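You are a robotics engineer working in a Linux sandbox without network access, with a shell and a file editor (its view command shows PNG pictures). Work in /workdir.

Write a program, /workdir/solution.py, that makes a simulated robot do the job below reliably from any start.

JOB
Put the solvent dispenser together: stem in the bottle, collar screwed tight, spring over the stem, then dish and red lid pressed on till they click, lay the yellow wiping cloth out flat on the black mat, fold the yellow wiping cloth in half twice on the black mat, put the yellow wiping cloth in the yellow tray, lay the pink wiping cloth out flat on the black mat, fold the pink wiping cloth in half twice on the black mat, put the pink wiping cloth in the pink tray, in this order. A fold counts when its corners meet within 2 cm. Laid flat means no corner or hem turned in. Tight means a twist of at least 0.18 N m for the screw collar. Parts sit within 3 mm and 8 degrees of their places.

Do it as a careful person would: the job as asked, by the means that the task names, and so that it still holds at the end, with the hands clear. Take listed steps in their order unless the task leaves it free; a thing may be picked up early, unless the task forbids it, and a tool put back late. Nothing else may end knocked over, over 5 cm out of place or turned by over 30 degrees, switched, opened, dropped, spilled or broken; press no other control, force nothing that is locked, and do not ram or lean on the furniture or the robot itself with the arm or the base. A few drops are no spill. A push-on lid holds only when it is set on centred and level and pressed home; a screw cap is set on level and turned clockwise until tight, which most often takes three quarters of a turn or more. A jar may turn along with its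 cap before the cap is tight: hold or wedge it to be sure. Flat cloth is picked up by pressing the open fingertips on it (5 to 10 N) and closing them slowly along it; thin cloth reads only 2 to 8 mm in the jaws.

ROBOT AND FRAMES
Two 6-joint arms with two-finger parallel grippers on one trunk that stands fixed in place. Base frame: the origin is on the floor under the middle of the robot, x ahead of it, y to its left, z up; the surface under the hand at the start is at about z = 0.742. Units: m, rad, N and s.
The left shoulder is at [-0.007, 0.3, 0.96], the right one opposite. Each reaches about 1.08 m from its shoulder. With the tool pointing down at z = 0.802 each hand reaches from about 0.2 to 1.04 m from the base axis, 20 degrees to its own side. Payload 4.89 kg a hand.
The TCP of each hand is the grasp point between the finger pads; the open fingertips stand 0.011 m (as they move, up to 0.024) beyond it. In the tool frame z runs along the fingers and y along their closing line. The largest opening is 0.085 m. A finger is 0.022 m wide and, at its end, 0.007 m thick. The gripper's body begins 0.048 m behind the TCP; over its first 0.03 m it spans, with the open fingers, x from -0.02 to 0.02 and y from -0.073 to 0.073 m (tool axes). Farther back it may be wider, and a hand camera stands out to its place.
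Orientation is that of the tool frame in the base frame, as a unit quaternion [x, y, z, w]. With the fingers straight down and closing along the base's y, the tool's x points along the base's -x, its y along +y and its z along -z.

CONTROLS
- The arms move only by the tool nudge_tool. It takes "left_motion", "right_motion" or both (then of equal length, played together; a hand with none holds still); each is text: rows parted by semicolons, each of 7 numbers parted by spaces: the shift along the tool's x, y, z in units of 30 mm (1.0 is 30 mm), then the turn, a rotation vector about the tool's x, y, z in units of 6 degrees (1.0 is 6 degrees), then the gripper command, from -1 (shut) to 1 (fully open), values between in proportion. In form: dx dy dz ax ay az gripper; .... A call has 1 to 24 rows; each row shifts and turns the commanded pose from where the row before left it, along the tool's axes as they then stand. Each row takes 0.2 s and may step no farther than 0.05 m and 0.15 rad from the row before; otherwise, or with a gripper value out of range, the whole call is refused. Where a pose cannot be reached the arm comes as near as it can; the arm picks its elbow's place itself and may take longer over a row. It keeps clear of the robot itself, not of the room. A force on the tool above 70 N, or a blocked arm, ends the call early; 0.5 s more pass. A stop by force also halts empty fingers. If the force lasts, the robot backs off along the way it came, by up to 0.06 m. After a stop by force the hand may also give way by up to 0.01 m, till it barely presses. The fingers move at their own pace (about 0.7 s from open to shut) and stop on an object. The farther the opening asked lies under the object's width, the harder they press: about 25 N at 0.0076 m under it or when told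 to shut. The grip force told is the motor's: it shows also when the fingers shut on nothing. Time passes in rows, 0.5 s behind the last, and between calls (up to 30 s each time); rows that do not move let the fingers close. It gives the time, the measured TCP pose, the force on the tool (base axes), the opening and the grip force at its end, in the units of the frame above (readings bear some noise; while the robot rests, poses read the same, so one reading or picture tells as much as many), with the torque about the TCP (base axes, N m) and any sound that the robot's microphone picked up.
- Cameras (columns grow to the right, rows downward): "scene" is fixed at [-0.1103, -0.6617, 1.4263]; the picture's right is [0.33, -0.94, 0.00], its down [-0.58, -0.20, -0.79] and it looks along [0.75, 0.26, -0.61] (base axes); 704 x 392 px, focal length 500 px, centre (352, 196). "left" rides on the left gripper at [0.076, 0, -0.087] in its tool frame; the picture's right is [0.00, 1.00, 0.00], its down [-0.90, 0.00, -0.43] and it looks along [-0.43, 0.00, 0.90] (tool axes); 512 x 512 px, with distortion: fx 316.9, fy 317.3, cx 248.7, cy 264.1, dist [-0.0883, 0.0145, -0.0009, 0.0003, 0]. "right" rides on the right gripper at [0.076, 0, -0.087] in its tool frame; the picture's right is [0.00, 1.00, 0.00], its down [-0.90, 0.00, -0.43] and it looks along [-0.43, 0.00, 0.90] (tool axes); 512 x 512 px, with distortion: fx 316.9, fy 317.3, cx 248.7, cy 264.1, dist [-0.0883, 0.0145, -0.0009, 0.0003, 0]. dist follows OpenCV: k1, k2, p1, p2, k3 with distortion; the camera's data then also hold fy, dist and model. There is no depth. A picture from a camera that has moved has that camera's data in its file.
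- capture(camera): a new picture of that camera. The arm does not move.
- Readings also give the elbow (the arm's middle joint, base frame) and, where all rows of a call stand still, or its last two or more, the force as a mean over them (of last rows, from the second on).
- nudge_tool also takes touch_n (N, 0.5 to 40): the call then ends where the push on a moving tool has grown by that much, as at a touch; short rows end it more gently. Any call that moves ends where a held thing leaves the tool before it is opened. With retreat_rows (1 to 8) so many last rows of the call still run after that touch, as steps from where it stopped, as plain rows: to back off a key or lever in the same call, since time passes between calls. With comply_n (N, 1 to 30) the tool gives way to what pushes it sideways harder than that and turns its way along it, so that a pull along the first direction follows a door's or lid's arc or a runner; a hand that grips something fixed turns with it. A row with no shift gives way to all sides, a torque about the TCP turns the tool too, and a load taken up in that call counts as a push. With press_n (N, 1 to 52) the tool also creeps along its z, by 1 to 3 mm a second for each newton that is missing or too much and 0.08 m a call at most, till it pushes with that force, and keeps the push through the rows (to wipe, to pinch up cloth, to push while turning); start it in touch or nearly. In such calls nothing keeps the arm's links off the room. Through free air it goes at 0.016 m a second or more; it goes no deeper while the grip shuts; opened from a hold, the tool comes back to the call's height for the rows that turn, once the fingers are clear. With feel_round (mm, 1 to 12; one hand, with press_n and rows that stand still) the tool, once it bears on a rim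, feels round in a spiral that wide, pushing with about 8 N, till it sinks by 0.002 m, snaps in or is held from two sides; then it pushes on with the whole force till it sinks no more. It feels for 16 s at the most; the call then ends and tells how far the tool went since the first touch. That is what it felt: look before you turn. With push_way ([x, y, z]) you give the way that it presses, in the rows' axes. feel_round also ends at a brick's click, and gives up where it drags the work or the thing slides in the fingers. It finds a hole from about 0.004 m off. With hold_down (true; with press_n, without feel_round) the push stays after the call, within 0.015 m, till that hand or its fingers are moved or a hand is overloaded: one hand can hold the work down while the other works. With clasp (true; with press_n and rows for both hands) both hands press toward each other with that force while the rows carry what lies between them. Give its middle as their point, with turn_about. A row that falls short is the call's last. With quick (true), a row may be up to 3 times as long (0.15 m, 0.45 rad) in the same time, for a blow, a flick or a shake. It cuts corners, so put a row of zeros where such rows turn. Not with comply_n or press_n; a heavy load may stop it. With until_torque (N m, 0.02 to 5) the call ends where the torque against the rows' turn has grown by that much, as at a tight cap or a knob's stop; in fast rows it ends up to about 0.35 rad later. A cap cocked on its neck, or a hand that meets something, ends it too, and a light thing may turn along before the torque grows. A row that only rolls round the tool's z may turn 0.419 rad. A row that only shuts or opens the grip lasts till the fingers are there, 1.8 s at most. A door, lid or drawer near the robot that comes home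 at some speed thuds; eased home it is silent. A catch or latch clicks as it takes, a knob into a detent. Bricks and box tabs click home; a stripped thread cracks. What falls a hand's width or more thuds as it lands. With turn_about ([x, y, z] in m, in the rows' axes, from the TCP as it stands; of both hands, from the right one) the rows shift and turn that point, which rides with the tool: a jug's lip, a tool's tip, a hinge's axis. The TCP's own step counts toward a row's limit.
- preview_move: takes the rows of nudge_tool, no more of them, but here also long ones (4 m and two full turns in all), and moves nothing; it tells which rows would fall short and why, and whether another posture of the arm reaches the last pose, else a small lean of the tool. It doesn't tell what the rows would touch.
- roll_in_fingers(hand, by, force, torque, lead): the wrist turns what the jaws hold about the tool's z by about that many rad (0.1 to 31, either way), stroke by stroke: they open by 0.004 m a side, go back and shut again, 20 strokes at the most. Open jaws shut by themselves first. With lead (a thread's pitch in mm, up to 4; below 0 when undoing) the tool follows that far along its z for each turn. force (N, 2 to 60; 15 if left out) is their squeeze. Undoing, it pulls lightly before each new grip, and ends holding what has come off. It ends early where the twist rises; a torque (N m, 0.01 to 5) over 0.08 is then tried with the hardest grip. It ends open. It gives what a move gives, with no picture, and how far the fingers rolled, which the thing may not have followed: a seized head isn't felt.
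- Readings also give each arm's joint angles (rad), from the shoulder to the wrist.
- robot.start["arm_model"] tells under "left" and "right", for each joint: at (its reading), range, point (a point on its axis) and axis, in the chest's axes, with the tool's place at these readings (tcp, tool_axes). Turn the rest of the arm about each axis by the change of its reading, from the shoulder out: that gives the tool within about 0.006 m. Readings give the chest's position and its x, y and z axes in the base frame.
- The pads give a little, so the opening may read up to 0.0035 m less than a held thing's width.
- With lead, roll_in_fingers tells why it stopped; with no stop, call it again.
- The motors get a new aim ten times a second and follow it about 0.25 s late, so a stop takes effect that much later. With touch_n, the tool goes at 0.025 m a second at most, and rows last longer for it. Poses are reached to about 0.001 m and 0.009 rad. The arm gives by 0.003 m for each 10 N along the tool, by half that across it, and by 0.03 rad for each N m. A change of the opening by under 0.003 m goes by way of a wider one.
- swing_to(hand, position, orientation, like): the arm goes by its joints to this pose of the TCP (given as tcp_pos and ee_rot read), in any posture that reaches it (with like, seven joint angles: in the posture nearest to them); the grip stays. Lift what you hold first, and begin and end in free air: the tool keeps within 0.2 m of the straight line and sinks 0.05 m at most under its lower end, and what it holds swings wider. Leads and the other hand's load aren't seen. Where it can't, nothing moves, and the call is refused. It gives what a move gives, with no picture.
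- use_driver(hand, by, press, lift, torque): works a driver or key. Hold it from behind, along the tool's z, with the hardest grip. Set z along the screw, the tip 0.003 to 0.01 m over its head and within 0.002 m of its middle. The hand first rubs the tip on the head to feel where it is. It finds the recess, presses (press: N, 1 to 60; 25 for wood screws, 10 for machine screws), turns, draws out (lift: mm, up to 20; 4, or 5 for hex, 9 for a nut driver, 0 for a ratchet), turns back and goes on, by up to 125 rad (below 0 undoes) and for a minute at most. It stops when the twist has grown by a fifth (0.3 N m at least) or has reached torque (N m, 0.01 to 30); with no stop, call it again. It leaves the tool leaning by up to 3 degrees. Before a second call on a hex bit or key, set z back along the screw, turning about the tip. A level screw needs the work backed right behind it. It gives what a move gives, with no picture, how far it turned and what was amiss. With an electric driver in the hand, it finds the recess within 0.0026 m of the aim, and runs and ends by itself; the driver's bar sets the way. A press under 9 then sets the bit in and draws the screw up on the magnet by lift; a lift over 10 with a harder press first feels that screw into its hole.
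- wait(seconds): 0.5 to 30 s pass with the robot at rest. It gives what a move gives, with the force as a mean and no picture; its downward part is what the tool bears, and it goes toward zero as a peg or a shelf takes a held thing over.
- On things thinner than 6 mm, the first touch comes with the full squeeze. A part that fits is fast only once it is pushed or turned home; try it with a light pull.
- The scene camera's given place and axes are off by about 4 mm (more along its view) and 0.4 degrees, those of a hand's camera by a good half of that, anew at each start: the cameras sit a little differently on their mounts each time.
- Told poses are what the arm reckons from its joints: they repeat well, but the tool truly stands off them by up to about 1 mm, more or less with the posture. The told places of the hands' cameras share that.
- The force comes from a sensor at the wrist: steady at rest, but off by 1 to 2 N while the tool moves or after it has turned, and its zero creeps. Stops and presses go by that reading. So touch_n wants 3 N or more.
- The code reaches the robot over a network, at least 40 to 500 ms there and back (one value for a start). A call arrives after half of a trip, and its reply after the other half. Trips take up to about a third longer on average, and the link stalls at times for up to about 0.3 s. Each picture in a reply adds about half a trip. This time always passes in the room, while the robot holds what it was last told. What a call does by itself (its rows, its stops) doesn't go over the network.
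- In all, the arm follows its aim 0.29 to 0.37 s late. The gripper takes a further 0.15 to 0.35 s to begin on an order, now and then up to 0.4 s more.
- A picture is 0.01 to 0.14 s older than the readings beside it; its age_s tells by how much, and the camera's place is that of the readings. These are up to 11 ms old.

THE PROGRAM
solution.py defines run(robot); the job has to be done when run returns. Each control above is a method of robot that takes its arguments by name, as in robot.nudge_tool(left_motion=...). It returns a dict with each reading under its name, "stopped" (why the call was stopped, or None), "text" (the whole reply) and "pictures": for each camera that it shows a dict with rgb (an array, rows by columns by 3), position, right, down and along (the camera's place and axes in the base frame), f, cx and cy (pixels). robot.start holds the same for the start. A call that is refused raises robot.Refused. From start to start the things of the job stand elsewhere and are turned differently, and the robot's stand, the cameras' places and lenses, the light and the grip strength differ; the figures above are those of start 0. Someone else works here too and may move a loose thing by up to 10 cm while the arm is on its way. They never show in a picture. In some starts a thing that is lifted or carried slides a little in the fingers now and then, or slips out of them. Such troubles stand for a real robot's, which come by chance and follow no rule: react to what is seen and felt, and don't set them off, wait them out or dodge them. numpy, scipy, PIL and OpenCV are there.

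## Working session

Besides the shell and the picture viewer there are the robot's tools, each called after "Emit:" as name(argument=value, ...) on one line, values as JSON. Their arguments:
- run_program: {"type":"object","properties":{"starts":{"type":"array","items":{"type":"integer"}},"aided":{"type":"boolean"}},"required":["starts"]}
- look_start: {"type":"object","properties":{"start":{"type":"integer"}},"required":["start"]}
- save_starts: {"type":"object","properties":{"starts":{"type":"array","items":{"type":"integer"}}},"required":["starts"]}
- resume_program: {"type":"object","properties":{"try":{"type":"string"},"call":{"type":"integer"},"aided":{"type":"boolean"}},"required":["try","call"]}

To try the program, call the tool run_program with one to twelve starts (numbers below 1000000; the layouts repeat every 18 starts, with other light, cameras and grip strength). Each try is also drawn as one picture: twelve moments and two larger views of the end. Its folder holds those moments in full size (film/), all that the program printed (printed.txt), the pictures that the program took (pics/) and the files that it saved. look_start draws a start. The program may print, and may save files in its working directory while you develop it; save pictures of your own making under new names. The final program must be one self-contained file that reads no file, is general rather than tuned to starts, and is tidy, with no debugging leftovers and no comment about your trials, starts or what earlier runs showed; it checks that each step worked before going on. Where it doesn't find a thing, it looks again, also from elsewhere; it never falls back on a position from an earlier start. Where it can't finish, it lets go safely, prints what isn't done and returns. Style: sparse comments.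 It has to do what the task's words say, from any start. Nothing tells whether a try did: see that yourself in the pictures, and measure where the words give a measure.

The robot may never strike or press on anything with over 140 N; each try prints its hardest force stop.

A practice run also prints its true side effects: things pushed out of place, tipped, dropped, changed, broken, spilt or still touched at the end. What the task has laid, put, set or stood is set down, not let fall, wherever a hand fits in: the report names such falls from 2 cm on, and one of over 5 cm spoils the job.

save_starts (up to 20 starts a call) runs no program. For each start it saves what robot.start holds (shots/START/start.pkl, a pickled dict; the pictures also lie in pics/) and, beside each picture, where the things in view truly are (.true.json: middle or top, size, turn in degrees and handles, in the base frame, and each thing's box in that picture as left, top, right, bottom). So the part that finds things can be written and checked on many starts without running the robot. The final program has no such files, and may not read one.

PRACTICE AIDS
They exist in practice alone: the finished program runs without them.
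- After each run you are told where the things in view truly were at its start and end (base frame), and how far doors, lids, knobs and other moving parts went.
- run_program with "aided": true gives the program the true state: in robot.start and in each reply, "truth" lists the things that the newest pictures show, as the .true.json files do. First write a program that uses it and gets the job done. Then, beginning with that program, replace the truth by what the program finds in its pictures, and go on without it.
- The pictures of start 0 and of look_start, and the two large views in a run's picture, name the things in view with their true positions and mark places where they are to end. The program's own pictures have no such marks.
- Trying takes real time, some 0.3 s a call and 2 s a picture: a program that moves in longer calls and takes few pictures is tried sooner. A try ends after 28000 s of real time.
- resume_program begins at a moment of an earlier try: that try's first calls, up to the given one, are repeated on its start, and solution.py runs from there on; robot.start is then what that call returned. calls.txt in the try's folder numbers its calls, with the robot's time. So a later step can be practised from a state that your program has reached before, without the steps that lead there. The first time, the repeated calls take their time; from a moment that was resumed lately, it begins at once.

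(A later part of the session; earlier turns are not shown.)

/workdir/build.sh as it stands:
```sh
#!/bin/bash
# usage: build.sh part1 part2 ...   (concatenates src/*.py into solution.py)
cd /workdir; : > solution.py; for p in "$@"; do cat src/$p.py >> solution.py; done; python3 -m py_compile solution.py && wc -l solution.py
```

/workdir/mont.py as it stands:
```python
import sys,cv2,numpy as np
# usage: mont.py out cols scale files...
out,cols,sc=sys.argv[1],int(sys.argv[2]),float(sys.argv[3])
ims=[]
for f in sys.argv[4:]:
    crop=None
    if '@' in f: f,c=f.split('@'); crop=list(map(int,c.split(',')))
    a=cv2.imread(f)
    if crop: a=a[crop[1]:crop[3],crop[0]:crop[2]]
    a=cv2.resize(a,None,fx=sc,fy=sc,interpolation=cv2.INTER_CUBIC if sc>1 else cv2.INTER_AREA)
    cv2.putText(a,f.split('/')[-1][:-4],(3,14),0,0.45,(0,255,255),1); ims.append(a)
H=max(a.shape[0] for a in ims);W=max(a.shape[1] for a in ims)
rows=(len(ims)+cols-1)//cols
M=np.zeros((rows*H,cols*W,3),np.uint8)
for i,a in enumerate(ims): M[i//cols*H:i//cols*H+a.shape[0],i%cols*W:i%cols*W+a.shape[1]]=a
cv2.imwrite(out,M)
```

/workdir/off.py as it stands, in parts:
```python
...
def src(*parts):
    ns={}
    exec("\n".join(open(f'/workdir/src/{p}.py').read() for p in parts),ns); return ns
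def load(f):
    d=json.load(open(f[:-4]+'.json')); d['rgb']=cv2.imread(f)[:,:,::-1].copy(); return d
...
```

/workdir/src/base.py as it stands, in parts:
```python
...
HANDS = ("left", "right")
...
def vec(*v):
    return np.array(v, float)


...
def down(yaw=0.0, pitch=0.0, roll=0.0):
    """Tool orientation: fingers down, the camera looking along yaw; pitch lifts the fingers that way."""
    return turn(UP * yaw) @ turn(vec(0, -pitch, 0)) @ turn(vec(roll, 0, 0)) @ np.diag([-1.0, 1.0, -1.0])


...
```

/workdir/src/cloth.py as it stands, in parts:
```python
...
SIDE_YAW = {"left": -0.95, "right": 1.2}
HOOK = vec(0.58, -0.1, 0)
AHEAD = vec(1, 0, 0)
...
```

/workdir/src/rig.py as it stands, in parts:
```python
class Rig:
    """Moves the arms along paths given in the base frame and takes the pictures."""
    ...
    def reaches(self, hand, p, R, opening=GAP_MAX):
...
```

```bash
cd /workdir; cat src/see.py src/disp.py src/x4.py; cat r.sh; cat off.py
```

```text
def ramp(x, lo, hi):
    return np.clip((x - lo) / (hi - lo), 0, 1)


class Shades:
    """How much each pixel of a picture looks like each material, from 0 to 1."""

    def __init__(self, rgb):
        f = cv2.GaussianBlur(rgb.astype(np.float32), (0, 0), 0.7)
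        r, g, b = f[..., 0] + 4, f[..., 1] + 4, f[..., 2] + 4
        light = (r + g + b) / 3
        green = (g - np.maximum(r, b)) / light
        upper = np.s_[:290]
        table = (green[upper] > 0.09) & (light[upper] > 70)
        level = np.percentile(light[upper][table], 70) if table.mean() > 0.03 else 2.6 * np.median(light[upper])
        self.light = light / level
        spread = (f.max(-1) - f.min(-1)) / (f.max(-1) + 15)
        plain = ramp(spread, 0.3, 0.2) * ramp((g - (r + b) / 2) / light, 0.15, 0.07)
        self.table = ramp(green, 0.04, 0.1)
        self.metal = plain * ramp(self.light, 0.45, 0.65)
        self.black = plain * ramp(self.light, 0.6, 0.48)
        self.white = plain * ramp(self.light, 0.8, 1.0)
        self.grey = plain * ramp(self.light, 0.9, 0.75) * ramp(self.light, 0.25, 0.35)
        self.deep = -np.log(self.light).astype(np.float32)
        self.warm = (r - g) / level
        self.red = ramp((r - np.maximum(g, b)) / r, 0.42, 0.6) * ramp(self.light, 0.2, 0.35)
        self.bronze = ramp((g - b) / r, 0.1, 0.3) * ramp(g / r, 0.84, 0.74) * ramp(g / r, 0.35, 0.45)
        self.yellow = ramp((np.minimum(r, g) - b) / r, 0.15, 0.45) * ramp(g / r, 1.15, 1.03)
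        self.pink = ramp((r - g) / r, 0.08, 0.22) * ramp((b - g) / r, 0.0, 0.06)


class Plan:
    """A square of a level plane as a map: x runs up, y to the left."""

    def __init__(self, view, centre, half, z, cell):
        n = int(2 * half / cell) + 1
        self.view, self.cell, self.z = view, cell, z
        self.corner = vec(centre[0] + half, centre[1] + half)
        self.P = self.world(np.stack(np.meshgrid(np.arange(n), np.arange(n)), -1))
        self.uv = view.project(self.P).astype(np.float32)
        self.seen = self.of(view.free) > 0.99

    def of(self, image):
        return cv2.remap(image, self.uv[..., 0], self.uv[..., 1], cv2.INTER_LINEAR)

    def world(self, ji):
        ji = np.asarray(ji, float)
        x, y = self.corner[0] - ji[..., 1] * self.cell, self.corner[1] - ji[..., 0] * self.cell
        return np.stack([x, y, np.full(x.shape, self.z)], -1)

    def pixel(self, p):
        p = np.asarray(p, float)
        return np.stack([self.corner[1] - p[..., 1], self.corner[0] - p[..., 0]], -1) / self.cell

    def ring(self, image, inner, outer):
        """The mean of a map over a ring round each of its points."""
        n = int(outer / self.cell) + 1
        d = np.hypot(*np.ogrid[-n:n + 1, -n:n + 1]) * self.cell
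        k = np.clip((outer - d) / self.cell + 0.5, 0, 1)
        if inner:
            k *= np.clip((d - inner) / self.cell + 0.5, 0, 1)
        return cv2.filter2D(image.astype(np.float32), -1, k / k.sum(), borderType=cv2.BORDER_CONSTANT)

    def behind(self, towers):
        """Where upright cylinders (centre, radius, top) hide the plane."""
        mask = np.zeros(self.seen.shape, np.uint8)
        eye = self.view.pos
        for centre, radius, top in towers:
            for z in np.linspace(TABLE_Z, top, 14):
                k = (eye[2] - self.z) / (eye[2] - z)
                j, i = self.pixel(eye + k * (at(centre, z) - eye))
                cv2.circle(mask, (round(j), round(i)), round(k * radius / self.cell), 1, -1)
        return mask > 0

    def best(self, score):
        i, j = np.unravel_index(np.argmax(score), score.shape)
        return self.P[i, j].copy(), float(score[i, j])


def edge_fit(view, centre, edges, span=0.004):
    """Shifts a centre till circles round it lie on edges: (image, radius, top z, height of the wall, cap)."""
    a = np.arange(60) * math.pi / 30
    out = np.stack([np.cos(a), np.sin(a), 0 * a], -1)
    far = out @ (centre - view.pos) > 0
    for reach in (span, span / 6):
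        g = np.linspace(-reach, reach, 17)
        tries = at(centre, 0) + np.stack(np.meshgrid(g, g, [0]), -1).reshape(-1, 1, 3)
        score = 0
        for image, radius, top, wall, cap in edges:
            P = tries + np.where(far, top, top - wall)[:, None] * UP
            step = view.sample(image, P + out * (radius - 0.001)) - view.sample(image, P + out * (radius + 0.001))
            score = score + np.clip(step / cap, -1, 1).mean(1)
        weight = np.exp((score - score.max()) / 0.01)
        centre = at(weight @ tries[:, 0] / weight.sum(), centre[2])
    return centre, float(score.max())


PARTS = {"collar": (0.0195, 0.018), "spring": (0.009, 0.017), "dish": (0.021, 0.019), "lid": (0.0235, 0.016)}
NECK_Z = 0.832
POST_Z = 0.825
STEM_SHAPE = ((-0.057, -0.028, 0.006), (-0.028, -0.026, 0.015), (-0.026, -0.005, 0.0105), (-0.005, 0.005, 0.007),
              (0.005, 0.057, 0.003))
STEM_SLOPE = math.radians(8)


def find_mat(view):
    plan = Plan(view, view.pos + vec(0.2, 0, 0), 0.45, MAT_Z, 0.002)
    s = view.shades
    dark = ((plan.of(s.light + s.table + s.yellow + s.pink) < 0.62) & plan.seen).astype(np.uint8)
    dark = cv2.morphologyEx(dark, cv2.MORPH_OPEN, np.ones((5, 5)))
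    for c in sorted(cv2.findContours(dark, cv2.RETR_LIST, cv2.CHAIN_APPROX_NONE)[0], key=cv2.contourArea)[::-1][:5]:
        filled = cv2.drawContours(np.zeros_like(dark), [c], 0, 1, -1)
        filled = cv2.morphologyEx(filled, cv2.MORPH_OPEN, np.ones((41, 41)))
        if filled.any():
            middle, size, _ = cv2.minAreaRect(cv2.findNonZero(filled))
            if all(abs(side * plan.cell - MAT_SIDE) < 0.03 for side in size):
                return plan.world(middle)
    return None


def find_wall(view, mat):
    """Where the table ends behind the mat, if the picture shows it."""
    plan = Plan(view, mat + vec(0.4, 0, 0), 0.2, TABLE_Z, 0.002)
    seen = plan.seen.sum(1)
    table = (plan.of(view.shades.table) * plan.seen).sum(1) > 0.4 * np.maximum(seen, 40)
    last = np.argmax(table)
    return plan.P[last, 0, 0] if last > 5 and seen[last - 5] > 40 else None


def find_bottle(view, near, half):
    plan = Plan(view, near, half, NECK_Z - 0.004, 0.001)
    s = view.shades
    white = plan.of(s.white) * plan.seen
    deep = plan.of(np.clip(s.deep, -0.3, 0.9))
    score = plan.ring(white, 0.0115, 0.02) * np.clip(plan.ring(deep, 0, 0.007) - plan.ring(deep, 0.0115, 0.015), 0, 0.6) / 0.6
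    return plan.best(score)


def find_white(view, near, half):
    """Roughly where the bottle stands, whatever is on it."""
    plan = Plan(view, near, half + 0.04, 0.8, 0.002)
    white = plan.of(view.shades.metal) * plan.seen
    filled = np.maximum(white, 0.7 * plan.of(1 - view.shades.table) * plan.seen)
    return plan.best(plan.ring(white, 0.02, 0.028) + plan.ring(filled, 0, 0.02) - 1.5 * plan.ring(white, 0.04, 0.05))


def top_edges(view, fitted):
    """The circles by which the bottle is measured when these parts are on it."""
    s = view.shades
    if "lid" in fitted:
        return [(s.warm, 0.0235, 0.879, 0.016, 0.5)]
    if "dish" in fitted:
        return [(1 - s.table, 0.021, 0.8755, 0, 0.8), (s.metal, 0.021, 0.8755, 0, 1.4)]
    if "collar" in fitted:
        return [(-s.light, 0.0195, 0.838, 0.018, 0.35)]
    if "stem" in fitted:
        return [(1 - s.table, 0.028, 0.813, 0.07, 0.8)]
    return [(-s.light, 0.011, NECK_Z, 0, 0.3)]


def find_post(view, near, half):
    plan = Plan(view, near, half, POST_Z, 0.001)
    s = view.shades
    deep = plan.of(np.clip(s.deep, 0, 2))
    hole = np.clip(plan.ring(deep, 0, 0.009) - plan.ring(deep, 0.012, 0.0145), 0, 0.6) / 0.6
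    free = np.clip(2 * plan.ring(plan.of(s.table), 0.017, 0.021), 0, 1)
    return plan.best(plan.ring(plan.of(s.grey) * plan.seen, 0.0115, 0.0145) * hole * free)


def find_part(view, name, near, half, towers, floor=MAT_Z - 0.001):
    """The likeliest place of a round part, and how well it fits."""
    radius, height = PARTS[name]
    s = view.shades
    plan = Plan(view, near, half + 0.03, floor + height * (0.55 if name in ("spring", "lid") else 0.95), 0.001)
    seen = plan.seen & ~plan.behind(towers)
    image = plan.of({"collar": s.black, "spring": s.bronze, "dish": s.metal, "lid": s.red}[name])
    inside = plan.ring(image * seen, 0.008 if name == "collar" else radius * 0.5 * (name == "spring"), radius - 0.001)
    outside = plan.ring(image * plan.seen, radius + 0.005, radius + 0.010)
    score = inside - outside
    if name == "collar":
        deep = plan.of(np.clip(s.deep, 0.7, 3))
        hole = plan.ring(deep, 0, 0.005) - plan.ring(deep, 0.008, 0.016)
        score = ramp(inside, 0.6, 0.95) * np.maximum(np.tanh((hole - 0.1) / 0.4), ramp(score, 0.5, 0.9))
    if name == "spring":
        score = 1.4 * inside - 2 * outside - 2 * plan.ring(plan.of(s.yellow), 0.015, 0.022)
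    if name == "dish":
        score = inside * (1 - 1.5 * outside)
    return plan.best(score * (np.abs(plan.P - near)[..., :2].max(-1) <= half))


def refine_part(view, name, centre, floor):
    radius, height = PARTS[name]
    s, top = view.shades, floor + height
    edges = {"collar": [(s.deep, 0.0065, top, 0, 0.7), (1 - s.table, radius, top, height, 1)],
             "spring": [(s.warm, radius, top, height, 0.3)],
             "dish": [(s.metal, radius, top, 0, 1)],
             "lid": [(s.warm, radius, top, height, 0.6)]}[name]
    return edge_fit(view, centre, edges, 0.006)


def stem_marks():
    """Points (along, across) inside the stem's outline and beside it, with their weights."""
    inside, outside = [], []
    for a, b, r in STEM_SHAPE:
        for s in np.arange(a + 0.001, b, 0.002):
            inside += [(s, k * (r - 0.0015)) for k in (-1, 0, 1)]
            outside += [(s, k * (r + 0.003)) for k in (-1, 1)]
    outside += [(e, k * 0.002) for e in (-0.060, -0.061, -0.062, 0.060, 0.061, 0.062) for k in (-1, 1)]
    return np.array(inside + outside), np.r_[[1 / len(inside)] * len(inside), [-1.2 / len(outside)] * len(outside)]


def find_stem(view, near, half, towers):
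    """The middle of the lying stem, the bearing of its tip, and how well it fits."""
    plan = Plan(view, near, half + 0.06, 0.752, 0.002)
    shade = view.shades.metal * (0.6 + 0.4 * view.shades.white)
    image = plan.of(cv2.GaussianBlur(shade, (0, 0), 0.7)) * (plan.seen & ~plan.behind(towers))
    marks, weights = stem_marks()
    found = []
    for a in np.radians(np.arange(0, 360, 5)):
        offset = marks[:, :1] * heading(a) + marks[:, 1:] * heading(a + math.pi / 2)
        k = np.zeros((71, 71), np.float32)
        np.add.at(k, tuple(np.round(35 - offset[:, :2] / plan.cell).astype(int).T), weights)
        score = cv2.filter2D(image, -1, k, borderType=cv2.BORDER_CONSTANT)
        found.append(plan.best(score * (np.abs(plan.P - near)[..., :2].max(-1) <= half)) + (a,))
    centre, _, a = max(found, key=lambda f: f[1])
    for reach, sweep in ((0.004, 0.07), (0.0012, 0.02)):
        g = np.linspace(-reach, reach, 9)
        tries = at(centre, 0.752) + np.stack(np.meshgrid(g, g, [0]), -1).reshape(-1, 1, 3)
        found = []
        for b in a + np.linspace(-sweep, sweep, 7):
            axis = heading(b) * math.cos(STEM_SLOPE) - UP * math.sin(STEM_SLOPE)
            score = view.sample(shade, tries + marks[:, :1] * axis + marks[:, 1:] * heading(b + math.pi / 2)) @ weights
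            found.append((tries[np.argmax(score), 0], b, float(score.max())))
        centre, a, best = max(found, key=lambda f: f[2])
    return centre, wrap(a), best


HOVER_Z = 0.915
SHAFT_Z = 0.863
STEM_GRIP = -0.046
STEM_PITCH = math.radians(60)


def clearance(points, cylinders):
    """The least distance from the points to upright cylinders (centre, radius, top)."""
    c = np.array([(p[0], p[1], r, top) for p, r, top in cylinders])
    side = np.linalg.norm(points[:, None, :2] - c[:, :2], axis=-1) - c[:, 2]
    above = points[:, None, 2] - c[:, 3]
    return float(np.where((side > 0) & (above > 0), np.hypot(side, above), np.maximum(side, above)).min())


class Dispenser:
    """Puts the dispenser together with the right hand."""

    def __init__(self, rig, mat):
        self.rig, self.mat = rig, mat
        self.neck = self.post = None
        self.top = NECK_Z
        self.loose = ["stem", "collar", "spring", "dish", "lid"]
        self.fitted = []
        self.places = {}
        self.tip_way = self.width = 0.0
        self.soft = []

    def go(self, *marks, **options):
        return self.rig.move("right", *marks, **options)

    def travel(self, p, R, opening=None):
        """Rises clear of the bottle and goes to a pose above the table."""
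        now, held = self.rig.pose("right")
        clear = max(HOVER_Z, self.top + 0.05)
        marks = [self.rig.leaning("right", at(now, clear), held, self.rig.gap("right"))] if now[2] < clear - 0.01 else []
        return self.go(*marks, self.rig.leaning("right", p, R) + (() if opening is None else (opening,)))

    def floor(self, p):
        return MAT_Z if np.abs(p - self.mat)[:2].max() < MAT_SIDE / 2 + 0.01 else TABLE_Z

    def towers(self, margin=0.0):
        out = []
        if self.neck is not None:
            out += [(self.neck, 0.028 + margin, 0.815), (self.neck, (0.015 if self.top == NECK_Z else 0.022) + margin, self.top)]
        if self.post is not None:
            out.append((self.post, 0.015 + margin, POST_Z))
        return out

    def obstacles(self, but):
        out = self.towers() + [(p, 0.004, 0.775) for p in self.soft]
        for name, p in self.places.items():
            if name == "stem" and but != name:
                out += [(p + heading(self.tip_way) * s, 0.008, 0.765) for s in np.linspace(-0.055, 0.055, 8)]
            elif name != but:
                out.append((p, PARTS[name][0], TABLE_Z + PARTS[name][1]))
        return out

    def spot(self, view, name, near, half):
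        """Notes where the picture shows the part, if it does."""
        if name == "stem":
            p, way, score = find_stem(view, near, half, self.towers(0.003))
            if score > 0.42:
                self.places[name], self.tip_way = p, way
            return score > 0.42
        p, score = find_part(view, name, near, half, self.towers(0.003))
        if score > 0.52:
            self.places[name] = p
        return score > 0.52

    def survey(self, wanted):
        """Looks over the table from one place after another till the wanted things are found."""
        middle = self.mat + vec(0.2, 0.05, 0)
        for dx, dy, z, yaw in ((0.19, 0.0, 1.06, 0), (0.25, 0.16, 1.02, 0), (0.29, -0.08, 1.0, 0), (0.0, 0.05, 1.06, 0),
                               (0.3, 0.05, 1.0, 1.5), (0.3, 0.1, 1.0, -1.5), (0.05, -0.12, 1.0, 0), (0.05, 0.25, 1.0, 0)):
            self.travel(at(self.mat + vec(dx, dy, 0), z), down(yaw), GAP_MAX)
            view = self.rig.look("right")
            if self.rig.wall == math.inf:
                self.rig.wall = find_wall(view, self.mat) or math.inf; log("wall", self.rig.wall - self.mat[0])
            if self.neck is None:
                p, score = find_bottle(view, middle, 0.25)
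< truncated lines 320-357 >
...sps(self, name):
        """Ways to take a part: (cost, TCP, orientation, opening, width)."""
        p = self.places[name]
        floor = self.floor(p)
        if name != "stem":
            width = 2 * PARTS[name][0]
            for yaw in np.radians(np.arange(-165, 166, 15)):
                for pitch in np.radians((0, 6, -6, 12, -12, 18, -18)):
                    R = down(yaw, pitch)
                    tip = at(p, floor + (0.005 if name == "dish" else 0.003) + 0.011 * abs(math.sin(pitch)))
                    tip += at(R[:, 2], 0) * 0.007
                    yield 0.1 * abs(yaw) + 3 * abs(pitch), tip - R[:, 2] * tip_length(width), R, width + 0.016, width
            return
        axis = heading(self.tip_way) * math.cos(STEM_SLOPE) - UP * math.sin(STEM_SLOPE)
        middle = at(p, floor + 0.011)
        R = down(wrap(self.tip_way + math.pi), STEM_PITCH + STEM_SLOPE - math.pi / 2)
        yield 0.0, middle + axis * STEM_GRIP - R[:, 2] * (tip_length(0.012) - 0.007), R, 0.036, 0.012
        for yaw in (wrap(self.tip_way), wrap(self.tip_way + math.pi)):
            for pitch in np.radians((0, 10, -10, 20, -20)):
                for roll in np.radians((0, 8, -8, 16, -16)):
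                    R = down(yaw, pitch, roll)
                    for along, width in ((-0.044, 0.012), (-0.012, 0.021)):
                        cost = 0.6 + 0.1 * abs(yaw) + abs(pitch) + 2 * abs(roll) + 0.2 * (width > 0.02)
                        yield cost, middle + axis * along - R[:, 2] * (tip_length(width) - 0.006), R, width + 0.02, width

    def choose(self, name):
        obstacles = self.obstacles(name)
        ranked = []
        for cost, p, R, opening, width in self.grasps(name):
            room = clearance(p + hand_points(opening) @ R.T, obstacles)
            if abs(angles(R)[0]) < 2.95:
                ranked.append((cost + 150 * max(0.0, 0.01 - room) + 400 * max(0.0, 0.002 - room), p, R, opening, width))
        for grasp in sorted(ranked, key=lambda g: g[0]):
            if all(self.rig.reaches("right", grasp[1] + UP * dz, grasp[2], grasp[3]) for dz in (0, 0.03)):
                return grasp[1:]
        raise Trouble("the %s lies out of reach" % name)

    def examine(self, name):
        """Looks at the part from above its noted place; true if it still lies there."""
        before = self.places.pop(name)
        view = self.rig.look("right")
        if not self.spot(view, name, before, 0.03) and not self.spot(view, name, before, 0.13):
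            return False
        if name != "stem":
            self.places[name], fit = refine_part(view, name, self.places[name], self.floor(self.places[name]))
            if fit < 0.35:
                del self.places[name]
                return False
        plan = Plan(view, self.places[name], 0.1, 0.76, 0.008)
        cloth = (plan.of(view.shades.pink) > 0.7) & plan.seen & ~plan.behind(self.towers(0.004))
        self.soft = list(plan.P[cloth])
        return norm((self.places[name] - before)[:2]) < 0.025

    def pick(self, name):
        """Takes the part; returns the pose in which it was gripped."""
        rig = self.rig
        for _ in range(8):
            if name not in self.places:
                self.survey([name])
            p, R, opening, width = self.choose(name)
            self.travel(at(self.places[name], HOVER_Z - 0.02), down(angles(R)[0]), GAP_MAX)
            if not self.examine(name):
                continue
            p, R, opening, width = self.choose(name)
            self.go(rig.leaning("right", at(p, HOVER_Z - 0.02), R, opening) + (opening,), (p + UP * 0.03, R))
            if not self.go((p, R), step=0.01, touch_n=8) and abs(rig.grip("right", 0) - width + 0.001) < 0.003:
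                tell(rig, "picked " + name)
                self.width = rig.gap("right")
                return rig.pose("right")
            tell(rig, "missed " + name)
            rig.grip("right", opening)
            self.go((p + UP * 0.03, R))
        raise Trouble("the %s could not be picked up" % name)

    def lift(self, p, R):
        return self.go((p + UP * 0.03, R), self.rig.leaning("right", at(p, max(HOVER_Z, self.top + 0.05)), R, 0.05))

    def holds(self):
        return abs(self.rig.gap("right") - self.width) < 0.003

    def relay_stem(self, p, R):
        """Lays the stem on a free part of the mat, its tip toward the robot's side."""
        centre = self.places.pop("stem")
        others = self.obstacles("stem")
        spots = [self.mat + vec(dx, dy, 0) for dx in (-0.08, -0.02) for dy in (0, -0.07, 0.07)]
        spot = max(spots, key=lambda s: min(0.1, clearance(s[None], others)))
        yaw = angles(R)[0]
        spins = [wrap(way - self.tip_way) for way in np.radians(np.arange(100, 261, 10))]
        spin = min(spins, key=lambda a: abs(yaw + a) + 0.3 * abs(a))
        Z = turn(UP * spin)
        goal = at(spot + Z @ (p - centre), p[2] + MAT_Z - self.floor(centre))
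        if self.lift(p, R) or self.go((at(goal, HOVER_Z), Z @ R), (goal + UP * 0.012, Z @ R)):
            return self.lost("stem")
        self.go((goal - UP * 0.001, Z @ R), step=0.005, touch_n=4)
        self.rig.grip("right", 0.04)
        self.places["stem"], self.tip_way = spot, wrap(self.tip_way + spin)

    def aim(self, R):
        """Measures where the bottle stands now, by what is on top of it."""
        for attempt in range(5):
            z = max(0.935, self.top + 0.07) + 0.04 * (attempt % 2)
            if self.travel(at(self.neck + vec(0.035, 0, 0), z), R):
                continue
            view = self.rig.look("right")
            keep(self.rig, "aim")
            p, fit = edge_fit(view, self.neck, top_edges(view, self.fitted), 0.008)
            log("aim", self.fitted[-1:], p, fit)
            if fit > 0.45 and norm(p - self.neck) < 0.007:
                self.neck = p
                return view
            self.neck = p if fit > 0.45 else at(find_white(view, self.neck, 0.13)[0], NECK_Z)
        raise Trouble("the bottle was not found again")

    def done(self, name, top):
        self.fitted.append(name)
        self.loose.remove(name)
        self.places.pop(name, None)
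        self.top = top

    def lost(self, name):
        log("LOST", name)
        self.places.pop(name, None)
        self.rig.grip("right", GAP_MAX)

    def put_stem(self):
        rig = self.rig
        for _ in range(7):
            p, R = self.pick("stem")
            if abs(angles(R)[1] + math.pi / 2 - STEM_PITCH - STEM_SLOPE) > 0.015:
                self.relay_stem(p, R)
                continue
            rig.look("right"); keep(rig, "gripstem"); inhand(rig, "stem")
            if not self.lift(p, R) and self.insert_stem():
                return self.done("stem", SHAFT_Z)
            self.lost("stem")
        raise Trouble("the stem could not be put in the bottle")

    def insert_stem(self):
        rig = self.rig
        upright = down(0.0, STEM_PITCH)
        for _ in range(3):
            self.aim(down(0.0))
            seat = self.neck + UP * (-0.026 - STEM_GRIP) - upright[:, 2] * (tip_length(0.012) - 0.007)
            self.go((seat + UP * 0.115, down(0.0, 0.4)), (seat + UP * 0.105, upright))
            if not self.holds():
                return False
            rig.look("right"); keep(rig, "overstem"); inhand(rig, "stem")
            touched = self.go((seat - UP * 0.003, upright), step=0.008, touch_n=5)
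            tell(rig, "stem in"); log("seat", seat)
            if touched and rig.pose("right")[0][2] < seat[2] + 0.025:
                rig.grip("right", 0.045)
                self.go((seat + UP * 0.02 - upright[:, 2] * 0.03, upright), (seat + UP * 0.08 - upright[:, 2] * 0.04, upright))
                return True
            self.go((seat + UP * 0.11, upright))
        raise Trouble("the stem does not go into the bottle")

    def bring(self, name, meets, rests):
        """Takes a round part and lowers it over the bottle, from where its foot meets it to where it rests."""
        rig = self.rig
        for _ in range(4):
            p, R = self.pick(name)
            centre = self.places.pop(name)
            rig.look("right"); keep(rig, "grip" + name); inhand(rig, name)
            offset = turn(UP * -angles(R)[0]) @ (p - at(centre, self.floor(centre))) * vec(1, 0, 1)
            if self.lift(p, R):
                self.lost(name)
                continue
            R = down(0.0, angles(R)[1])
            for _ in range(3):
                if self.holds():
                    self.aim(R); inhand(rig, name)
                if not self.holds():
                    break
                if self.lower(R, offset, meets, rests):
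                    return
            else:
                raise Trouble("the %s does not go on" % name)
            self.lost(name)
        raise Trouble("the %s slips out of the fingers" % name)

    def lower(self, R, offset, meets, rests):
        rig = self.rig
        snaps = rig.snaps

        def height():
            return rig.pose("right")[0][2] - offset[2] - rests

        self.go((at(self.neck, 0.895) + offset, R), (at(self.neck, meets + 0.005) + offset, R), step=0.025)
        for force, options in ((8, {}), (8, {}), (10, {"feel_round": 3})):
            if not self.holds():
                return False
            touched = self.go((at(self.neck, rests - 0.011) + offset, R), step=0.004, touch_n=5)
            tell(rig, "sink %.4f" % height())
            if not touched and rig.snaps == snaps:
                break
            if height() > 0.002:
                rig.press("right", force, **options)
                tell(rig, "feel %.4f" % height())
                rig.ease("right")
            if height() < 0.002 or rig.snaps > snaps:
                return self.holds()
        self.go((at(rig.pose("right")[0], 0.9 + offset[2]), R))
        return False

    def tighten(self):
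        """Turns the collar while pressing the bottle on the table, so that it does not turn along."""
        rig = self.rig
        force, stroke = 8, 1.35
        for _ in range(7):
            rig.grip("right", 0.054)
            axis = at(self.neck, 0.85)
            yaw, idle = angles(rig.pose("right")[1])[0], rig.twist("right")
            start = 2.7 if yaw < 1 else -1.0
            self.go((axis + UP * 0.006, down(yaw)), (axis + UP * 0.006, down(start)))
            self.go((axis, down(start)))
            idle = np.polyfit((yaw, start), (idle, rig.twist("right")), 1)
            if abs(rig.grip("right", 0) - 2 * PARTS["collar"][0]) > 0.004:
                break
            rig.press("right", force); tell(rig, "press")
            yaw, twist = start, 0.0
            while yaw - stroke > -2.75 and twist < 0.24:
                rig.roll("right", stroke, force)
                p, R = rig.pose("right")
                yaw = angles(R)[0]
                tell(rig, "turn %.2f" % (rig.twist("right") - np.polyval(idle, yaw)))
                # Lower than this, the fingertips would rub on the bottle's shoulder.
                if p[2] < 0.841:
                    break
                twist = rig.twist("right") - np.polyval(idle, yaw)
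                if twist > 0.1:
                    force, stroke = min(max(force + 4, 16), 28), 0.6
            self.neck = at(rig.pose("right")[0], NECK_Z)
            rig.ease("right")
            if twist >= 0.24:
                return
        raise Trouble("the collar could not be screwed tight")

    def push_home(self, name, rests, snaps):
        """Presses on the top with the shut fingertips till it has clicked or stands at its height."""
        rig = self.rig
        z = rests + tip_length(0)
        for _ in range(2):
            self.aim(down())
            if rig.snaps > snaps:
                return
            self.go((at(self.neck, z + 0.03), down(), 0), (at(self.neck, z + 0.015), down()), step=0.01)
            if self.go((at(self.neck, z - 0.003), down()), step=0.005, touch_n=4):
                tell(rig, "touch")
                for force in (15, 28, 40):
                    if rig.snaps == snaps:
                        rig.press("right", force, rows=5); tell(rig, "push %.4f" % (rig.pose("right")[0][2] - z))
            rig.ease("right")
            self.go((at(self.neck, z + 0.04), down()))
            rig.grip("right", GAP_MAX)
        if rig.snaps == snaps:
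            raise Trouble("the %s did not click" % name)

    def assemble(self):
        rig = self.rig
        self.survey(self.loose)
        self.calibrate()
        self.put_stem()
        self.bring("collar", 0.847, 0.8255)
        self.tighten()
        rig.grip("right", 0.06)
        self.done("collar", SHAFT_Z); things(rig, "bottle", "collar")
        self.bring("spring", 0.863, 0.838)
        rig.grip("right", 0.04)
        self.done("spring", SHAFT_Z)
        for name, meets, rests, top in (("dish", 0.863, 0.8575, 0.8763), ("lid", 0.876, 0.866, 0.88)):
            snaps = rig.snaps
            self.bring(name, meets, rests)
            rig.grip("right", 2 * PARTS[name][0] + 0.018)
            self.done(name, top)
            self.push_home(name, top, snaps); things(rig, "bottle", name)


def find_the_mat(rig):
    for x, y, z in ((0.52, -0.41, 1.17), (0.6, -0.3, 1.2), (0.6, -0.5, 1.2)):
        rig.play({"left": [(vec(0.36, 0.25, 1.05), down())], "right": [(vec(x, y, z), down(0, -0.2), GAP_MAX)]})
        mat = find_mat(rig.look("right"))
        if mat is not None:
            return mat
    raise Trouble("the black mat was not found")


def run(robot):
    rig = Rig(robot)
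    try:
        Dispenser(rig, find_the_mat(rig)).assemble()
        log("DONE")
    except Trouble as t:
        log("TROUBLE", t)
#!/bin/bash
# r.sh cols scale glob : montage of the newest batch's saved pictures, one row per run; prints logs unless Q=1
cd /workdir; B=${B:-$(ls runs | sort | tail -1 | cut -d_ -f1)}; F=""
for R in $(ls -d runs/${B}_* | sort -V); do
  [ -z "$Q" ] && { echo "== $R"; cut -c1-${W:-170} $R/log.txt | grep -E "${G:-.}"; }
  n=0; for f in $(ls $R/$3 2>/dev/null | tail -n ${T:-$1} | head -n $1); do F="$F $f$CROP"; n=$((n+1)); done
  while [ $n -lt $1 ]; do F="$F tmp/blank.png"; n=$((n+1)); done
done
python3 mont.py tmp/a.png $(( $1 * ${K:-1} )) $2 $F
import json,glob,sys,cv2,numpy as np
def src(*parts):
    ns={}
    exec("\n".join(open(f'/workdir/src/{p}.py').read() for p in parts),ns); return ns
def load(f):
    d=json.load(open(f[:-4]+'.json')); d['rgb']=cv2.imread(f)[:,:,::-1].copy(); return d
def tr(d,name):
    for t in d.get('truth',[]):
        if t['name']==name: return t
def sheet(ims,cols,out='/workdir/tmp/a.png',sc=1):
    H=max(a.shape[0] for a in ims);W=max(a.shape[1] for a in ims)
    M=np.zeros(((len(ims)+cols-1)//cols*H,cols*W,3),np.uint8)
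    for i,a in enumerate(ims):
        if a.ndim==2: a=np.dstack([a]*3)
        M[i//cols*H:i//cols*H+a.shape[0],i%cols*W:i%cols*W+a.shape[1]]=a
    if sc!=1: M=cv2.resize(M,None,fx=sc,fy=sc,interpolation=cv2.INTER_AREA if sc<1 else cv2.INTER_CUBIC)
    cv2.imwrite(out,M[:,:,::-1])
```

```bash
cd /workdir; cat > t5.py <<'E'
import pickle
from off import *
ns=src('base','see','csee','rig','dbg','cdbg','cloth'); globals().update(ns)
class R: start=pickle.load(open('shots/13/start.pkl','rb'))
rig=Rig(R)
for hk in ((.58,-.1),(.5,-.1),(.5,-.05),(.45,-.1),(.45,-.05),(.42,-.1),(.5,0)):
  for h in HANDS:
    zs=[z for z in np.arange(1.1,1.5,.02) if rig.reaches(h,vec(*hk,z),down(0))]
    ys=[y for y in np.arange(-3.1,3.1,.1) if rig.reaches(h,vec(*hk,1.26),down(y))]
    print(hk,h,'zmax',round(max(zs),2) if zs else None,'yaw',(round(min(ys),1),round(max(ys),1)) if ys else None)
E
python3 t5.py
```

```text
(0.58, -0.1) left zmax 1.22 yaw None
(0.58, -0.1) right zmax 1.34 yaw (np.float64(-2.6), np.float64(3.0))
(0.5, -0.1) left zmax 1.28 yaw (np.float64(-3.1), np.float64(2.3))
(0.5, -0.1) right zmax 1.4 yaw (np.float64(-2.6), np.float64(3.0))
(0.5, -0.05) left zmax 1.32 yaw (np.float64(-3.1), np.float64(2.4))
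(0.5, -0.05) right zmax 1.38 yaw (np.float64(-2.5), np.float64(3.0))
(0.45, -0.1) left zmax 1.32 yaw (np.float64(-3.1), np.float64(2.2))
(0.45, -0.1) right zmax 1.42 yaw (np.float64(-2.5), np.float64(3.0))
(0.45, -0.05) left zmax 1.34 yaw (np.float64(-3.1), np.float64(2.3))
(0.45, -0.05) right zmax 1.4 yaw (np.float64(-2.5), np.float64(3.0))
(0.42, -0.1) left zmax 1.34 yaw (np.float64(-3.1), np.float64(2.2))
(0.42, -0.1) right zmax 1.44 yaw (np.float64(-2.5), np.float64(3.0))
(0.5, 0) left zmax 1.36 yaw (np.float64(-3.1), np.float64(2.4))
(0.5, 0) right zmax 1.36 yaw (np.float64(-2.4), np.float64(3.0))
```

```bash
cd /workdir; sed -i 's/^HOOK = vec(0.58, -0.1, 0)/HOOK = vec(0.5, -0.04, 0)/' src/cloth.py; python3 t4.py | head -4; ./build.sh base see csee rig dbg cdbg cloth x7
```

```text
left [np.True_, np.True_, np.True_, False, np.True_, np.True_, np.True_, False, False, False, False, False]
right [False, np.True_, np.True_, np.True_, False, np.True_, np.True_, np.True_, False, np.True_, np.True_, np.True_]
False
True
1027 solution.py
```

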